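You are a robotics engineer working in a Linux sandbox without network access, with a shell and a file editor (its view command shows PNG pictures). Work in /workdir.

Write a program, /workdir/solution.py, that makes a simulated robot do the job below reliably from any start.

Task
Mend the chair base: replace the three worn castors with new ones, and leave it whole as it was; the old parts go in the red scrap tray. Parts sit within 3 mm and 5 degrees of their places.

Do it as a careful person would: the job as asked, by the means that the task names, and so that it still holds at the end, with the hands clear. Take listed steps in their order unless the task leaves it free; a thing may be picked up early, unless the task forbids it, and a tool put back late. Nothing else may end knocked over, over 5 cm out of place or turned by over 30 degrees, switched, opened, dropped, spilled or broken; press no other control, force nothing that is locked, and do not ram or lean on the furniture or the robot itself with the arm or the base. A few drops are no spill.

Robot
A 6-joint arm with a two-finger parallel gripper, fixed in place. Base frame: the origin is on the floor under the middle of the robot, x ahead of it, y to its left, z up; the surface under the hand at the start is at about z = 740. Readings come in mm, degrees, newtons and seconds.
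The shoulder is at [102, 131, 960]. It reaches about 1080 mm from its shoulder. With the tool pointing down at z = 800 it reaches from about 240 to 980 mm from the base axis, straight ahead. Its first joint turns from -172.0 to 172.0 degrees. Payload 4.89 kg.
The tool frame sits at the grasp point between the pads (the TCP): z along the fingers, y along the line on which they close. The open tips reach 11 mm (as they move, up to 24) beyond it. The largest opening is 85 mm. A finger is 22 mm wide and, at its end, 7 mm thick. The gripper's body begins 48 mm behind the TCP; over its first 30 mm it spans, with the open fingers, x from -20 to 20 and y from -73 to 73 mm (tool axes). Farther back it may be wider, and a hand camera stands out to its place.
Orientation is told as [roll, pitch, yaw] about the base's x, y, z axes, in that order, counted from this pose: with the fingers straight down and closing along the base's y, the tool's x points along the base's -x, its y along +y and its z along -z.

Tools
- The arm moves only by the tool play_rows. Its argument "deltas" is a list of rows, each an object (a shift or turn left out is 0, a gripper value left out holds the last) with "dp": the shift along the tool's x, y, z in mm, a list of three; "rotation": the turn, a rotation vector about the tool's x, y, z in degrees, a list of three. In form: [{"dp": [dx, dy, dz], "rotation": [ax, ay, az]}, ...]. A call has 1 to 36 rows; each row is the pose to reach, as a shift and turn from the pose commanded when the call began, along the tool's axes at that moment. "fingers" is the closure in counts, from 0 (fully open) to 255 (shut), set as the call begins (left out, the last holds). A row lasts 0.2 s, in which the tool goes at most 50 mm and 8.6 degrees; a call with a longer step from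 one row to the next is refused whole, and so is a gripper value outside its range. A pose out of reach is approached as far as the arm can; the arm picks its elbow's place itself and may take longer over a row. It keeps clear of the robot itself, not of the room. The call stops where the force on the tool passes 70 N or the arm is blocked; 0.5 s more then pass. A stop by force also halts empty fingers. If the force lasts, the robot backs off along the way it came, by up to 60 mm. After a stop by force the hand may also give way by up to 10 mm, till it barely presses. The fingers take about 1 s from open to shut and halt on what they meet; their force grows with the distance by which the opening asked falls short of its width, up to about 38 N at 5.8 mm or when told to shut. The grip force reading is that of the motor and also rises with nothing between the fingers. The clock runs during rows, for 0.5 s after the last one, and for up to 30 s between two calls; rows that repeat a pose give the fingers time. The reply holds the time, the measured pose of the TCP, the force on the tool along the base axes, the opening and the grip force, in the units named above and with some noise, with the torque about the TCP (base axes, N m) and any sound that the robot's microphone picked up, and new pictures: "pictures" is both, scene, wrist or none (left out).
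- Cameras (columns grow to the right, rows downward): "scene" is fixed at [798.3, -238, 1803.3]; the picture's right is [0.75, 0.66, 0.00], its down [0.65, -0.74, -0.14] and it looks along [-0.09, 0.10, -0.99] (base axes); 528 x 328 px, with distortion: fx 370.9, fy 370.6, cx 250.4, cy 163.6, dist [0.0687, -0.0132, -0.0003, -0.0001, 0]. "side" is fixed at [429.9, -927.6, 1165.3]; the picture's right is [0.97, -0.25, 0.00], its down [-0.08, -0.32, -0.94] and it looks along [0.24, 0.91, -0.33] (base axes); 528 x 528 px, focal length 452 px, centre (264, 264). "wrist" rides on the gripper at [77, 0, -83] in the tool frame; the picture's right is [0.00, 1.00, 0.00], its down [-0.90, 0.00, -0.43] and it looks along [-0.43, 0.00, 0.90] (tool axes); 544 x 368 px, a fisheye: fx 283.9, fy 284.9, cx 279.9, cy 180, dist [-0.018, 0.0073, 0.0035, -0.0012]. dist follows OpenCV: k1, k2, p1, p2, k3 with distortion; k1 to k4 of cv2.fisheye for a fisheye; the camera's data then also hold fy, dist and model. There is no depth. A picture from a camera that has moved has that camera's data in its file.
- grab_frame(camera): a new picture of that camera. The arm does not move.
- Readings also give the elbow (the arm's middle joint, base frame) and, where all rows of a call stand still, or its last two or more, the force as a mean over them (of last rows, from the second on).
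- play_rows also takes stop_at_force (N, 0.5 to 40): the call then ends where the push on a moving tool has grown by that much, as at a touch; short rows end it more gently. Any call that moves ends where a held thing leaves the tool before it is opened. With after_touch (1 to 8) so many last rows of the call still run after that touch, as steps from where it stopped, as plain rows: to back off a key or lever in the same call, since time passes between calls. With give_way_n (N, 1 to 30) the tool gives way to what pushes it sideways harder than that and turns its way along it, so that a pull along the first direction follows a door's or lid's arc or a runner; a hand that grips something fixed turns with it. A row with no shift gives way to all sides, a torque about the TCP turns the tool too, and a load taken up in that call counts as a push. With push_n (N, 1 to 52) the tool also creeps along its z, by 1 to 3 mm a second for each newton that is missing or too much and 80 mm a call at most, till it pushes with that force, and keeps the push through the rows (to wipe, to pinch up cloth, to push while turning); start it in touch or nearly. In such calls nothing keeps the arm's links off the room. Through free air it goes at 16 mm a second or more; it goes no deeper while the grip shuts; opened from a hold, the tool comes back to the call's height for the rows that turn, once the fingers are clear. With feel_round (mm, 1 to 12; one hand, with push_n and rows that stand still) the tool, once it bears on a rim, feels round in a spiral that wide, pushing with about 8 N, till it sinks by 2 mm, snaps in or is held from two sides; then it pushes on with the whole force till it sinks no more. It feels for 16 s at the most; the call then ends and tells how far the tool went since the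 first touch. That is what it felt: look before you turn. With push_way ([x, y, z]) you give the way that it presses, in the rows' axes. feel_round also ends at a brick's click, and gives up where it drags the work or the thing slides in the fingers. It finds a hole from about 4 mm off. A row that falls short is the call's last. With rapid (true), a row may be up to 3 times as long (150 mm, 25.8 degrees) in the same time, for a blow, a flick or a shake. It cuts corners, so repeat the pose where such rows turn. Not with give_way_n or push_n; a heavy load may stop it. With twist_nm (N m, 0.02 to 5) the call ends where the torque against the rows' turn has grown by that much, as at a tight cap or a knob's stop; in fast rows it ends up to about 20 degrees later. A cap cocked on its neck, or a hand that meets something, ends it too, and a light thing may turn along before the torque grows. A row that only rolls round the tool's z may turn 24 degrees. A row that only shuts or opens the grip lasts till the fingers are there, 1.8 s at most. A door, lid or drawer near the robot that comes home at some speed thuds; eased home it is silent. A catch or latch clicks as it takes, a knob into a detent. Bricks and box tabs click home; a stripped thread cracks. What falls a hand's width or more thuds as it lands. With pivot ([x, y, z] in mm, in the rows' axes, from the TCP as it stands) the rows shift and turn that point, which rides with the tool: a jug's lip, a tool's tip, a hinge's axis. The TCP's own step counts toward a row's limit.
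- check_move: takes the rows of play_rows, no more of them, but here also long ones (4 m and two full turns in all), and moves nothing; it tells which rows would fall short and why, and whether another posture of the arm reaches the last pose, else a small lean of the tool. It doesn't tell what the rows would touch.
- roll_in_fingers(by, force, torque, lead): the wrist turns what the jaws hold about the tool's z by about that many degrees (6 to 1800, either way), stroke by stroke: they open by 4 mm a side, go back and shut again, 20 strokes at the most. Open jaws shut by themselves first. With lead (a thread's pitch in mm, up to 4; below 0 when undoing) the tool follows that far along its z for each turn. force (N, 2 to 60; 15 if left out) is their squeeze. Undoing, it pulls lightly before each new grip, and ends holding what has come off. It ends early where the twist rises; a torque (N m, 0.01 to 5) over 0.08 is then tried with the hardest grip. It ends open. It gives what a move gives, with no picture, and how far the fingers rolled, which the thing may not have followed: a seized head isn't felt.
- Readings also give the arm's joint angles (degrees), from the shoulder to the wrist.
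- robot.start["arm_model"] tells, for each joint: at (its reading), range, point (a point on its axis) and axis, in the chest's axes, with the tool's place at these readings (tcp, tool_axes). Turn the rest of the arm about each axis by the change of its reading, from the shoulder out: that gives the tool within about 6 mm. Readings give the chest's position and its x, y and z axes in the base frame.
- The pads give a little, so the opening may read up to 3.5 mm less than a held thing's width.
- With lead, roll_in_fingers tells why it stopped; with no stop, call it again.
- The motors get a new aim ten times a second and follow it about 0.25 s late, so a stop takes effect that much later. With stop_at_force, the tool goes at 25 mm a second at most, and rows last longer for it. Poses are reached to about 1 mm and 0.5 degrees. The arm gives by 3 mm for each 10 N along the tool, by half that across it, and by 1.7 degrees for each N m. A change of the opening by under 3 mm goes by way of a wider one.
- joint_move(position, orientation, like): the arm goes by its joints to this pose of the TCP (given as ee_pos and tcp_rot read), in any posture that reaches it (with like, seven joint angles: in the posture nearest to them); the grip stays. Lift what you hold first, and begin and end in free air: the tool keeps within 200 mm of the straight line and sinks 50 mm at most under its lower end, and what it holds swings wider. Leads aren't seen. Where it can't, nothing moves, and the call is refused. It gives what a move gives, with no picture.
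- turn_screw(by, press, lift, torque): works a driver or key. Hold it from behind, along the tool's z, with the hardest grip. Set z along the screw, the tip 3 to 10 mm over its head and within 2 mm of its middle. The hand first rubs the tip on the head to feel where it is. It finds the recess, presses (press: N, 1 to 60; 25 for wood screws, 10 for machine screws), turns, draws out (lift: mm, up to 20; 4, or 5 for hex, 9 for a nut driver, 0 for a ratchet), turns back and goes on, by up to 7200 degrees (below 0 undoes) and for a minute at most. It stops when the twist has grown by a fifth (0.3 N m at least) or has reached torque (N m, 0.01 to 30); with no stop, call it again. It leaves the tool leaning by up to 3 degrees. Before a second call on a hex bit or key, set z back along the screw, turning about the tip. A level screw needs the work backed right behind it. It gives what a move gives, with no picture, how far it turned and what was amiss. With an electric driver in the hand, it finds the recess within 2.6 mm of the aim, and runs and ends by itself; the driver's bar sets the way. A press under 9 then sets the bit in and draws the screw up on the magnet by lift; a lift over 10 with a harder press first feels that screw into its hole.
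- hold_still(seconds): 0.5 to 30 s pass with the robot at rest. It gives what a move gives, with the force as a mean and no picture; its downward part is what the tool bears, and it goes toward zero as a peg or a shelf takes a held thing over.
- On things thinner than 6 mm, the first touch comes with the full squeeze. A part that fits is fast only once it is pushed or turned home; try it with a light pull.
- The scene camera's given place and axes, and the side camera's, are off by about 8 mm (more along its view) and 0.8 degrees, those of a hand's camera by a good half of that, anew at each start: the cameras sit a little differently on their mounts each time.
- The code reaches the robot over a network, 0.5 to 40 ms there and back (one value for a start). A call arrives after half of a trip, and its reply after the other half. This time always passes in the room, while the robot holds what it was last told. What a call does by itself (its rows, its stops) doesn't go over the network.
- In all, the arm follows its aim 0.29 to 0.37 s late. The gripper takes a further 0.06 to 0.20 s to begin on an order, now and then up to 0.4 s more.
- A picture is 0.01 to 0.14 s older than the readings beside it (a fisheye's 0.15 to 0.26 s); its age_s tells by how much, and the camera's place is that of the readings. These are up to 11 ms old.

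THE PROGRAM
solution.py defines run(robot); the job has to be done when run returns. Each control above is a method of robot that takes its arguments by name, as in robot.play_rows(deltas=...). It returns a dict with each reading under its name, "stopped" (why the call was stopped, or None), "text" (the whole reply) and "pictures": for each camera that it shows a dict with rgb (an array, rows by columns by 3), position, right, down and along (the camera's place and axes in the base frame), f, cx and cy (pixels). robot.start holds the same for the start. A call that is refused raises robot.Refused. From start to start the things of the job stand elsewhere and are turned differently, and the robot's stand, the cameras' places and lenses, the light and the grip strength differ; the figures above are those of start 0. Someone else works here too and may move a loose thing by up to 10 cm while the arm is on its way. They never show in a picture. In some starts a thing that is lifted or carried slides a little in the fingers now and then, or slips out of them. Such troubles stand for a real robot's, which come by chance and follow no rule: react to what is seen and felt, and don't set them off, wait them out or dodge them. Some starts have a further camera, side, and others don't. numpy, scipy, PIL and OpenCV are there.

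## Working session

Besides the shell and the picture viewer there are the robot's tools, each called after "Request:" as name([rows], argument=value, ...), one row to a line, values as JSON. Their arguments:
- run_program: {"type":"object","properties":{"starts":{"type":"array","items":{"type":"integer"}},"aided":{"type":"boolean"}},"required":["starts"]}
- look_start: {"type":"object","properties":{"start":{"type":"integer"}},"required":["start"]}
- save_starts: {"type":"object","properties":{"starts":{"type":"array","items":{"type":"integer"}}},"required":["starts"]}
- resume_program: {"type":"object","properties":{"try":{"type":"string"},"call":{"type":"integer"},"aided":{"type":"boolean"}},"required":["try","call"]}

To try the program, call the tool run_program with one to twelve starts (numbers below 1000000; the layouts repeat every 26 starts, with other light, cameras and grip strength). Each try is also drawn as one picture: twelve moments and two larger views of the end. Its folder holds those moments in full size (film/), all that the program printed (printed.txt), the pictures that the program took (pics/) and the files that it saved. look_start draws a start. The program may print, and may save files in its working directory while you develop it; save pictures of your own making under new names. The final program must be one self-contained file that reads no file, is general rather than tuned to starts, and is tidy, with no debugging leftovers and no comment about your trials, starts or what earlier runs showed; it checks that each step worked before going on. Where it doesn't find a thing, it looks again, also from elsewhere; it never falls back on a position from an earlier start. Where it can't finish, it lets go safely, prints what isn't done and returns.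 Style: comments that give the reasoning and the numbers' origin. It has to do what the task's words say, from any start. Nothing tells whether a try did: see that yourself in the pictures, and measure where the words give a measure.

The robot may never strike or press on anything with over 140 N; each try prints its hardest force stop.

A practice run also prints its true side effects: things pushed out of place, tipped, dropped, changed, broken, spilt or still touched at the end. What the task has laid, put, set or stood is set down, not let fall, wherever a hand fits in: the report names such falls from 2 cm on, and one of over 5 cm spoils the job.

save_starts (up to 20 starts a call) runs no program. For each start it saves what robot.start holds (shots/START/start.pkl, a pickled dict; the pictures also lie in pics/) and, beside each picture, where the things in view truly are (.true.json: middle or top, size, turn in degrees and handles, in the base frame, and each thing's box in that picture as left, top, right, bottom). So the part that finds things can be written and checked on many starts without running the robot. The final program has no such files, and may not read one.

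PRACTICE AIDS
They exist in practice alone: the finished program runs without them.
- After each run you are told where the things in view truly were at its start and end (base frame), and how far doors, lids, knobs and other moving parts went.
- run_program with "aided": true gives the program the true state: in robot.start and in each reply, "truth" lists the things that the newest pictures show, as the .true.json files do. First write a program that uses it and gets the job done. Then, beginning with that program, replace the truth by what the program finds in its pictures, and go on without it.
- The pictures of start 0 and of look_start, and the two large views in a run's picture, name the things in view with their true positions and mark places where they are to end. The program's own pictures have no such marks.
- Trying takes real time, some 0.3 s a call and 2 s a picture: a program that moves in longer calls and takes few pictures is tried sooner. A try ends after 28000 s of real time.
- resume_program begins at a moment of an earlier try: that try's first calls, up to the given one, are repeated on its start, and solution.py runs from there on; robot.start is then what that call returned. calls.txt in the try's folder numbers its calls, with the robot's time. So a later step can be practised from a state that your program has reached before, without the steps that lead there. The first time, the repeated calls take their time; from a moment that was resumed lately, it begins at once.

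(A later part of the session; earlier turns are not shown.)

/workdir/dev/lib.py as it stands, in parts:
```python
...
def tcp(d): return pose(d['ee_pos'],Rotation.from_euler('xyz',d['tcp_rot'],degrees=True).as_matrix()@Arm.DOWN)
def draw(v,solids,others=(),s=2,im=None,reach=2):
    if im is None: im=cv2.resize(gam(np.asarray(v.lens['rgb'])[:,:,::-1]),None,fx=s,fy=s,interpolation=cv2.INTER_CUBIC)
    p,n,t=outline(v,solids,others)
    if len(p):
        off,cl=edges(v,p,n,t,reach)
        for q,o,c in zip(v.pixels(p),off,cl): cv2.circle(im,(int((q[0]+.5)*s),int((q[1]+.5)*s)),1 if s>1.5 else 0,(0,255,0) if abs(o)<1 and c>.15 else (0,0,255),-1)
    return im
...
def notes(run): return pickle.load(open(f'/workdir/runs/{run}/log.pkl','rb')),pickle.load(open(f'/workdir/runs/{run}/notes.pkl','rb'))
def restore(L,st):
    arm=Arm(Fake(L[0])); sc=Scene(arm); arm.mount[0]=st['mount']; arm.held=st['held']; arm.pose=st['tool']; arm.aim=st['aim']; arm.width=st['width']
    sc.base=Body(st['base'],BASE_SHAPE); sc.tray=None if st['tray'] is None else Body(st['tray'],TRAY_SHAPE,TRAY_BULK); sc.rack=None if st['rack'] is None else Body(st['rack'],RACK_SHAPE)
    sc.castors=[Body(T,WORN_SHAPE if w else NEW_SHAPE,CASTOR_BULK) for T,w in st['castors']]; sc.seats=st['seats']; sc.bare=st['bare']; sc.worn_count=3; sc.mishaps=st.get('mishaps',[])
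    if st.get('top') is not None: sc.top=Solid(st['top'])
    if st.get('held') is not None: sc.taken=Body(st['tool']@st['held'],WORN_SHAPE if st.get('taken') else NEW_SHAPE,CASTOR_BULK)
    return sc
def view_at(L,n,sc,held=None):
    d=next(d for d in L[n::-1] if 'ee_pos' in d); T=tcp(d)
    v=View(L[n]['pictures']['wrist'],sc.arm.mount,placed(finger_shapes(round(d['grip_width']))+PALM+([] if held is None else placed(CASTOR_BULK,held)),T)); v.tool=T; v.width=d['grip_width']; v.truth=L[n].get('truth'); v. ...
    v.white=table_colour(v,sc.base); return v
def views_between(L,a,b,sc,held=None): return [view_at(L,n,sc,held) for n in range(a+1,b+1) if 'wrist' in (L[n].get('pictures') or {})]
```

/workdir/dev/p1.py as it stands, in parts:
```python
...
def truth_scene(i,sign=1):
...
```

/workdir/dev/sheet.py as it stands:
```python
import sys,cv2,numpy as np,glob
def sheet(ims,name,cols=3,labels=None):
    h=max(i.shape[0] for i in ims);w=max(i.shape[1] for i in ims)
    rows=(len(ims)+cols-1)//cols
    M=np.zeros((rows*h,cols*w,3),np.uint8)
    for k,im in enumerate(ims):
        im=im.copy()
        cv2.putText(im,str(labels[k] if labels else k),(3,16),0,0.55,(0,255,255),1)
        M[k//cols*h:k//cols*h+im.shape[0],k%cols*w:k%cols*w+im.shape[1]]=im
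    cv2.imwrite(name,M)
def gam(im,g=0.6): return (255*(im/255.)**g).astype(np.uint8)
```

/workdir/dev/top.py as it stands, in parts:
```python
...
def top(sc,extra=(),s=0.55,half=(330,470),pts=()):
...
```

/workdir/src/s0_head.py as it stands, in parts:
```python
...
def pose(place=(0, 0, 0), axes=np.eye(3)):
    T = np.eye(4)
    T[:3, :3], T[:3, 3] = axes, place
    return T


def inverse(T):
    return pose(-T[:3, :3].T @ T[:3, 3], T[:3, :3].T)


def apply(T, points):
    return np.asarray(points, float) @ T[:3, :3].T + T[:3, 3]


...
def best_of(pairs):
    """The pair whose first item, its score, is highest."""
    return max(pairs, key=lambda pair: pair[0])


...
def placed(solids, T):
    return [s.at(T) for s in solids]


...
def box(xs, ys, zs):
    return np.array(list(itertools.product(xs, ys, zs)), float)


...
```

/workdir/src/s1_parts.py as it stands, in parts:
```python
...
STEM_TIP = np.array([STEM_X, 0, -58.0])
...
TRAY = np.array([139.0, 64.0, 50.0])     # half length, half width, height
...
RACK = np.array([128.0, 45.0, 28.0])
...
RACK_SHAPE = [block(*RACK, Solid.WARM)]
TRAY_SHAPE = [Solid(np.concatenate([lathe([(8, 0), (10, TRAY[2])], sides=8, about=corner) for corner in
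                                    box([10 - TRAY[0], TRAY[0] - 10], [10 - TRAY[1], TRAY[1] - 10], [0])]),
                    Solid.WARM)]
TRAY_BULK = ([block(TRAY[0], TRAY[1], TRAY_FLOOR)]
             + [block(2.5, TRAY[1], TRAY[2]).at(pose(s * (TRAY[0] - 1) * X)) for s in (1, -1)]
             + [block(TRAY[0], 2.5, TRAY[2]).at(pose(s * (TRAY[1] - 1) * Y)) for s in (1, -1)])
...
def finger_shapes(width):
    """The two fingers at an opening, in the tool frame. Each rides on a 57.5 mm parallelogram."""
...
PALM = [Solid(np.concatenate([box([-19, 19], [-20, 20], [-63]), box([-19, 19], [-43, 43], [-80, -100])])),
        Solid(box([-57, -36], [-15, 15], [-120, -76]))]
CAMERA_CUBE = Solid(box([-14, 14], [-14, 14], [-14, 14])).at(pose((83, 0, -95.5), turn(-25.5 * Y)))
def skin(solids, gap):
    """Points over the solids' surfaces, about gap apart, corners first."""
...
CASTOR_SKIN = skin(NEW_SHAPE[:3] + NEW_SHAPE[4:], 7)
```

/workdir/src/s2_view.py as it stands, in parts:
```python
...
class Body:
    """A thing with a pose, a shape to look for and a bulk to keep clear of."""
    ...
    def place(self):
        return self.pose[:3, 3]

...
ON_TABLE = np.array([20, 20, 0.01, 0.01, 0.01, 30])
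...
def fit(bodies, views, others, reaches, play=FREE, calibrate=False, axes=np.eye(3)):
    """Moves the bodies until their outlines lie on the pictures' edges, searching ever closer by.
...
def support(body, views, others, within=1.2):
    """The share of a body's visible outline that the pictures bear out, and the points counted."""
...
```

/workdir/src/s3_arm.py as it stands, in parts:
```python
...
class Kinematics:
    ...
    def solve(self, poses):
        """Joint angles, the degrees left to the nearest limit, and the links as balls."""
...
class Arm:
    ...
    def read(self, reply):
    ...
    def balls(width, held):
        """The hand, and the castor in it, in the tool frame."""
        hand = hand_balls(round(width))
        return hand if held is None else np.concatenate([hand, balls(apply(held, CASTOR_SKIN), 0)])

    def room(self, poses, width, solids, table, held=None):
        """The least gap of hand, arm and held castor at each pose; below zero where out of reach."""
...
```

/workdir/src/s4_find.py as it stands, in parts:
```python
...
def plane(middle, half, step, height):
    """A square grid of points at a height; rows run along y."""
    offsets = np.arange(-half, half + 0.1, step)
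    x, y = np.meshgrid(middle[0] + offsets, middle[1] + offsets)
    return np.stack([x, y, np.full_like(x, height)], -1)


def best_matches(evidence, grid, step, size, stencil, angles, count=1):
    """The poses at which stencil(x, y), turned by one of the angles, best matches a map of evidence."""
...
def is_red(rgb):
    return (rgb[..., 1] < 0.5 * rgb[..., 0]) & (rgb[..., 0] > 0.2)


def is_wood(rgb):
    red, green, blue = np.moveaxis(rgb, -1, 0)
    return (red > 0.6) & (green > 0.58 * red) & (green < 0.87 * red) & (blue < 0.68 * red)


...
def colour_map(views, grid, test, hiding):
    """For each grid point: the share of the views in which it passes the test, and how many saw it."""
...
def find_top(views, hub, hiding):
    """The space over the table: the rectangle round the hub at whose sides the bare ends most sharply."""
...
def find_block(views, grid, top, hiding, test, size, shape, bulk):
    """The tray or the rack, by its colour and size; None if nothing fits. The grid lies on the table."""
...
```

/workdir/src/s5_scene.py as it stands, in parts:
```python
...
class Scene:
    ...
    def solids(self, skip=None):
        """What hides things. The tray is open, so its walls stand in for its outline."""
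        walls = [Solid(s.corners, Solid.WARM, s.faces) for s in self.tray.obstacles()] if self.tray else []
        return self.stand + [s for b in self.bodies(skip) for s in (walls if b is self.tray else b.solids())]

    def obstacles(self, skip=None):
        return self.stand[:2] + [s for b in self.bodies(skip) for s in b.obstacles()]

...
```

```bash
cd /workdir/dev && export OMP_NUM_THREADS=1 OPENBLAS_NUM_THREADS=1 && cat > w8.py <<'E'
from lib import *
L,N=notes('014_start8')
for n in (186,208):
    st=[s for s in N if s['name']=='take' and s['call']<n][-1]; C=st['args'][0]; T=tcp(L[n])
    print(n,L[n]['ee_pos'],L[n]['ft_force'],L[n]['wrist_torque'],L[n]['grip_width'],'tip in tool',apply(inverse(T)@C,STEM_TIP),'origin',apply(inverse(T)@C,[0,0,0]))
    print([r['dp'] for r in L[n]['asked'][1]['deltas']][10:], L[n-2].get('ee_pos'),L[n]['t']-L[n-2]['t'])
    sc=restore(L,st); print(sc.arm.room([T],66,sc.obstacles(),740),sc.arm.room([T],66,[],740), sc.arm.kinematics.solve(T[None])[:2], L[n]['joint angles'])
    print(sc.arm.kinematics.solve(T[None])[2])
sc=restore(L,st); v=view_at(L,207,sc)
sheet([draw(v,placed(PALM+finger_shapes(66),v.tool),s=2)],'a.png',1)
# all guard stops in takes
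import glob
for r in sorted(glob.glob('/workdir/runs/01[1234]*')):
    L,N=notes(r.split('/')[-1])
    for st in N:
        if st['name']=='take' and 'after' in st and st['after']['held'] is not None:
            H=st['after']['held']; p=apply(H,CASTOR_SKIN); k=p[:,2].argmin()
            if p[k,2]<-35: print(r[-11:],'deepest',p[k].round(),st['after']['width'])
E
python w8.py
```

```text
186 [803.2, -486.7, 778.0] [-0.6, 0.0, 0.5] [0.01, 0.04, -0.01] 66.4 tip in tool [-13.72   0.51 -46.85] origin [-0.74  0.58 12.47]
[[0.04995039882192032, 0.2653403177669702, 45.697336427914365], [0.08259736667093875, 0.23034359027957407, 50.304114278723205], [0.1152443345198435, 0.1953468627921211, 54.910892129532044], [0.1388654764381272, 0.17002559343313806, 58.24404557592072], [0.15067604739738272, 0.15736495875376022, 59.91062229911506], [0.15067604739738272, 0.15736495875376022, 59.91062229911506]] [798.5, -486.7, 832.3] 3.7000000000000455
[8.39] [19.6] (array([[-42.58,  66.  ,  41.82, 111.47,  87.54, 146.1 ]]), array([27.82])) [-42.6, 66.0, 0.0, 41.9, 111.4, 87.5, 146.1]
[[[ 751.77 -453.54 1016.44   52.  ]
  [ 729.77 -433.31 1014.53   58.  ]
  [ 693.03 -399.55 1011.35   58.  ]
  [ 668.44 -463.18 1012.94   55.  ]
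  [ 608.56 -528.34 1012.94   62.  ]
  [ 625.48 -509.93 1012.94   58.  ]
  [ 584.26 -472.05 1030.93   58.  ]
  [ 543.04 -434.18 1048.92   58.  ]
  [ 488.09 -383.68 1072.9    58.  ]
  [ 433.13 -333.17 1096.89   58.  ]
  [ 391.91 -295.3  1114.88   58.  ]
  [ 350.7  -257.42 1132.86   58.  ]]]
208 [802.3, -487.4, 778.1] [-0.4, 1.1, 0.7] [0.01, 0.01, 0.03] 66.4 tip in tool [-12.8   -0.12 -46.26] origin [ 0.13 -0.01 13.07]
[[-0.08876634942612327, 0.1101748043073485, 45.66268354638839], [-0.061154531892270825, 0.08682648267557624, 50.25548118142183], [-0.03354271435830469, 0.063478161043804, 54.848278816455036], [-0.013503394928306989, 0.046533080381777836, 58.18150882833811], [-0.003483735213080763, 0.03806054005076476, 59.848123834279704], [-0.003483735213080763, 0.03806054005076476, 59.848123834279704]] [798.9, -486.9, 832.3] 3.7999999999999545
[9.24] [19.75] (array([[-42.61,  66.1 ,  41.51, 111.02,  87.72, 146.26]]), array([27.51])) [-42.6, 66.1, 0.0, 41.4, 111.0, 87.7, 146.2]
[[[ 752.14 -454.34 1016.82   52.  ]
  [ 730.14 -434.11 1015.04   58.  ]
  [ 693.4  -400.32 1012.07   58.  ]
  [ 668.79 -463.94 1013.56   55.  ]
  [ 608.88 -529.08 1013.56   62.  ]
  [ 625.81 -510.68 1013.56   58.  ]
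  [ 584.56 -472.74 1031.35   58.  ]
  [ 543.31 -434.8  1049.13   58.  ]
  [ 488.31 -384.22 1072.85   58.  ]
  [ 433.32 -333.63 1096.57   58.  ]
  [ 392.07 -295.7  1114.36   58.  ]
  [ 350.82 -257.76 1132.15   58.  ]]]
/014_start2 deepest [ 18.   0. -51.] 45.9
/014_start5 deepest [-28.  -0. -47.] 45.9
/014_start6 deepest [-28.   0. -48.] 45.9
```

View /workdir/dev/a.png

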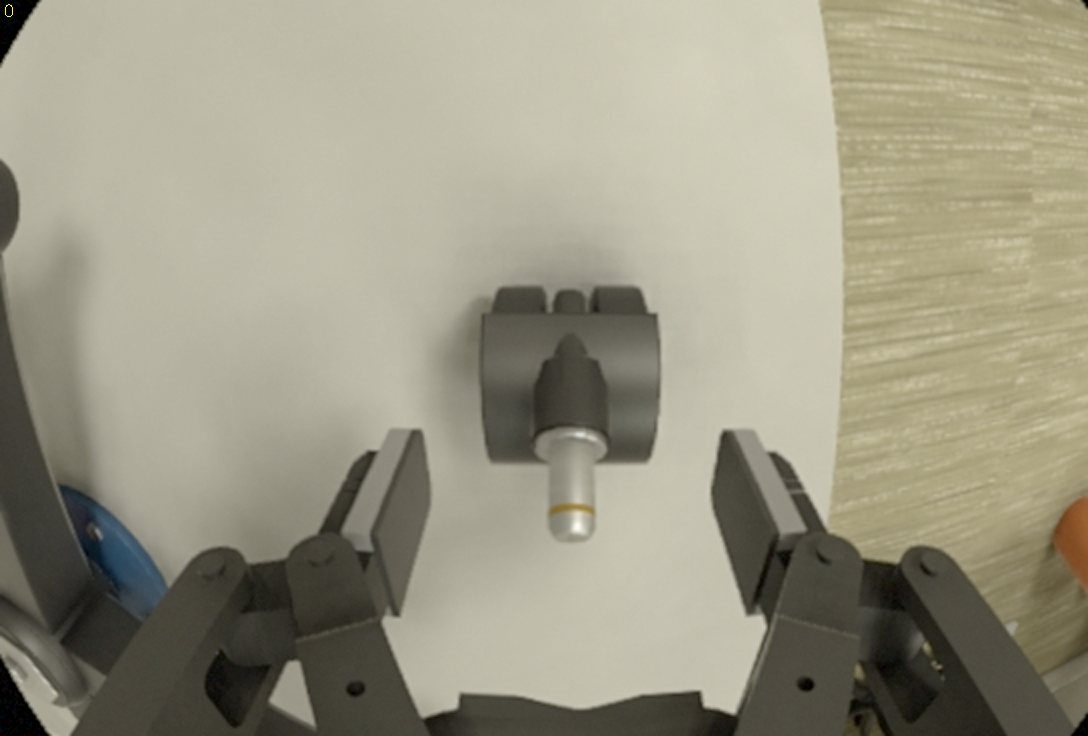

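```bash
cd /workdir && export OMP_NUM_THREADS=1 OPENBLAS_NUM_THREADS=1 && cat > dev/ed.py <<'E'
import sys
class F:
    def __init__(s,name):
        import glob
        s.p=(glob.glob(f'/workdir/src/{name}*.py') or [f'/workdir/dev/{name}.py'])[0]; s.s=open(s.p).read()
    def sub(s,a,b):
        assert s.s.count(a)==1,(s.s.count(a),a); s.s=s.s.replace(a,b); s.save(); return s
    def cut(s,a,b,new):
        i=s.s.index(a); j=s.s.index(b,i) if b else len(s.s); s.s=s.s[:i]+new+s.s[j:]; s.save(); return s
    def save(s): open(s.p,'w').write(s.s)
E
cd dev && python - <<'E'
from ed import F
F('s1').sub('''    body = [(0, 0, z) for z in range(-120, -290, -20)]
''','''    body = [(0, 0, z) for z in range(-120, -290, -20)]
    # The task gives the body's front as 48 mm behind the TCP, nearer than it looks.
    front = box(np.arange(-18, 19, 9), np.arange(-18, 19, 9), [-50])
''').sub("balls(skin(PALM + [CAMERA_CUBE], 13), 2),","balls(skin(PALM + [CAMERA_CUBE], 13), 2), balls(front, 4),")
F('s4').sub('''    share, seen = colour_map(views, plane(hub, 720, 6, hub[2]), is_bare, hiding)
''','''    grid = plane(hub, 720, 6, hub[2])
    share, seen = colour_map(views, grid, is_bare, hiding)
    # Tray and rack tell nothing about the rim.
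    seen[colour_map(views, grid, lambda rgb: is_red(rgb) | is_wood(rgb), hiding)[0] > 0] = 0
''').sub('''        bare = (share[row, column] > 0.9).sum(1) / np.maximum((seen[row, column] > 0).sum(1), 1)
''','''        bare = (share[row, column] > 0.9).sum(1) / np.maximum((seen[row, column] > 0).sum(1), 1)
''').cut('''    tries = []
    for score, T in best_matches''','def darkness','''    tries = [(0, None)]
    for score, T in best_matches(share ** 2, grid, 6, size[0] + 45, slab, np.arange(0, 180, 4), 2):
        # The match may be a centimetre off, and a fit may then catch on the rim's inner edge.
        for start in (0 * X, 9 * Y, -9 * Y, 9 * X, -9 * X):
            if score > 0.25 and best_of(tries)[0] < 0.7:
                body = Body(T @ pose(start), shape, bulk)
                fit([body], views, hiding, (8, 6, 4, 3, 2), ON_TABLE)
                tries.append((support(body, views, hiding, 2)[0], body))
    share, body = best_of(tries)
    return body if share > 0.4 else None


''')
F('s3').cut("        # The commanded pose crept along","    def fingers",'''        if 'now the measured' not in (self.stopped or ''):
            # The commanded pose crept along, and lies beyond the tool by the arm's give of 0.25 mm a newton.
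            self.aim = pose(self.pose[:3, 3] - 0.25 * self.force, self.aim[:3, :3])

''')
F('wrap').sub("w%d/%d lean","w%d/%s lean")
E
cat > w9.py <<'E'
from lib import *
import glob
for r in sorted(glob.glob('/workdir/runs/01[234]*')):
    r=r.split('/')[-1]; L,N=notes(r); st=[s for s in N if s['name']=='find_loose'][0]; sc=restore(L,st); sc.tray=sc.rack=None
    V=views_between(L,0,st['call'],sc); hid=sc.solids(); top=find_top(V,sc.base.place,hid); g=plane(sc.base.place,660,6,sc.table); t0=time.time()
    tr={t['name']:t['centre'][:2] for d in L for t in d.get('truth') or [] if 'centre' in t}
    out=''
    for name,a in (('red scrap tray',(is_red,TRAY,TRAY_SHAPE,TRAY_BULK)),('castor rack',(is_wood,RACK,RACK_SHAPE,None))):
        b=find_block(V,g,top,hid,*a); out+=' | none' if b is None else ' | %s s%.2f'%((b.place[:2]-tr.get(name,0)).round(1),support(b,V,hid,2)[0])
    print(r,(top.low-sc.base.place)[:2].round(),(top.high-sc.base.place)[:2].round(),out,'%.1fs'%(time.time()-t0),flush=True)
E
python w9.py > l0 2>&1 & cat > w10.py <<'E'
from top import *
ims=[]
L,N=notes('014_start6'); st=[s for s in N if s['name']=='measure' and s['call']>160][0]; sc=restore(L,st); V=views_between(L,st['call'],st['after']['call'],sc)
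ims=[top(sc,s=.8)]+[top(truth_scene(i),s=.8) for i in (7,10,11)]
sheet(ims,'a.png',4); sheet([gam(np.asarray(v.lens['rgb'])[:,:,::-1]) for v in V],'b.png',2)
E
python w10.py; wait; cat l0
```

```text
012_start1 [-304. -414.] [338. 614.]  | [0.4 0.5] s0.87 | [0.8 1. ] s0.57 3.8s
012_start2 [-294. -405.] [327. 609.]  | [-0.6 -0.4] s0.87 | [-0.2 -0.3] s0.63 3.4s
012_start3 [-304. -417.] [338. 614.]  | [-0.9 -1. ] s0.87 | [-0.8 -0.9] s0.57 3.5s
012_start4 [-308. -410.] [334. 615.]  | [0.1 1.1] s0.90 | [0.9 2.9] s0.60 4.0s
013_start13 [-304. -411.] [338. 614.]  | [0.6 1. ] s0.80 | [1.3 1.9] s0.62 4.1s
013_start14 [-308. -410.] [334. 615.]  | [0.5 0.1] s0.93 | [0.4 0.4] s0.69 4.6s
013_start5 [-304. -411.] [338. 614.]  | [ 0.2 -0.8] s0.85 | [-0.7  2.2] s0.56 4.1s
013_start6 [-304. -417.] [338. 614.]  | [-0.8 -0.5] s0.88 | [-0.5  0.1] s0.56 3.7s
013_start8 [-304. -414.] [338. 614.]  | [-0.1 -0.2] s0.86 | [0.9 1.3] s0.62 3.6s
013_start9 [-308. -410.] [334. 615.]  | [-0.5  0.3] s0.90 | [-0.3  0.6] s0.65 3.8s
014_start1 [-304. -414.] [338. 614.]  | [0.5 0.2] s0.87 | [0.3 1.5] s0.57 3.9s
014_start2 [-308. -410.] [334. 615.]  | [-0.6 -0.4] s0.87 | [-0.1 -0.1] s0.64 3.4s
014_start4 [-308. -410.] [334. 615.]  | [-0.   1.1] s0.89 | [1.  2.8] s0.60 3.5s
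014_start5 [-304. -411.] [338. 614.]  | [-0.5 -0.3] s0.85 | [-0.6  2.1] s0.57 3.5s
014_start6 [-294. -411.] [327. 609.]  | [-0.4  0. ] s0.88 | [-0.8  0.5] s0.57 3.8s
014_start8 [-294. -408.] [327. 609.]  | [-0.3  0.8] s0.86 | [0.8 1.4] s0.62 4.1s
```

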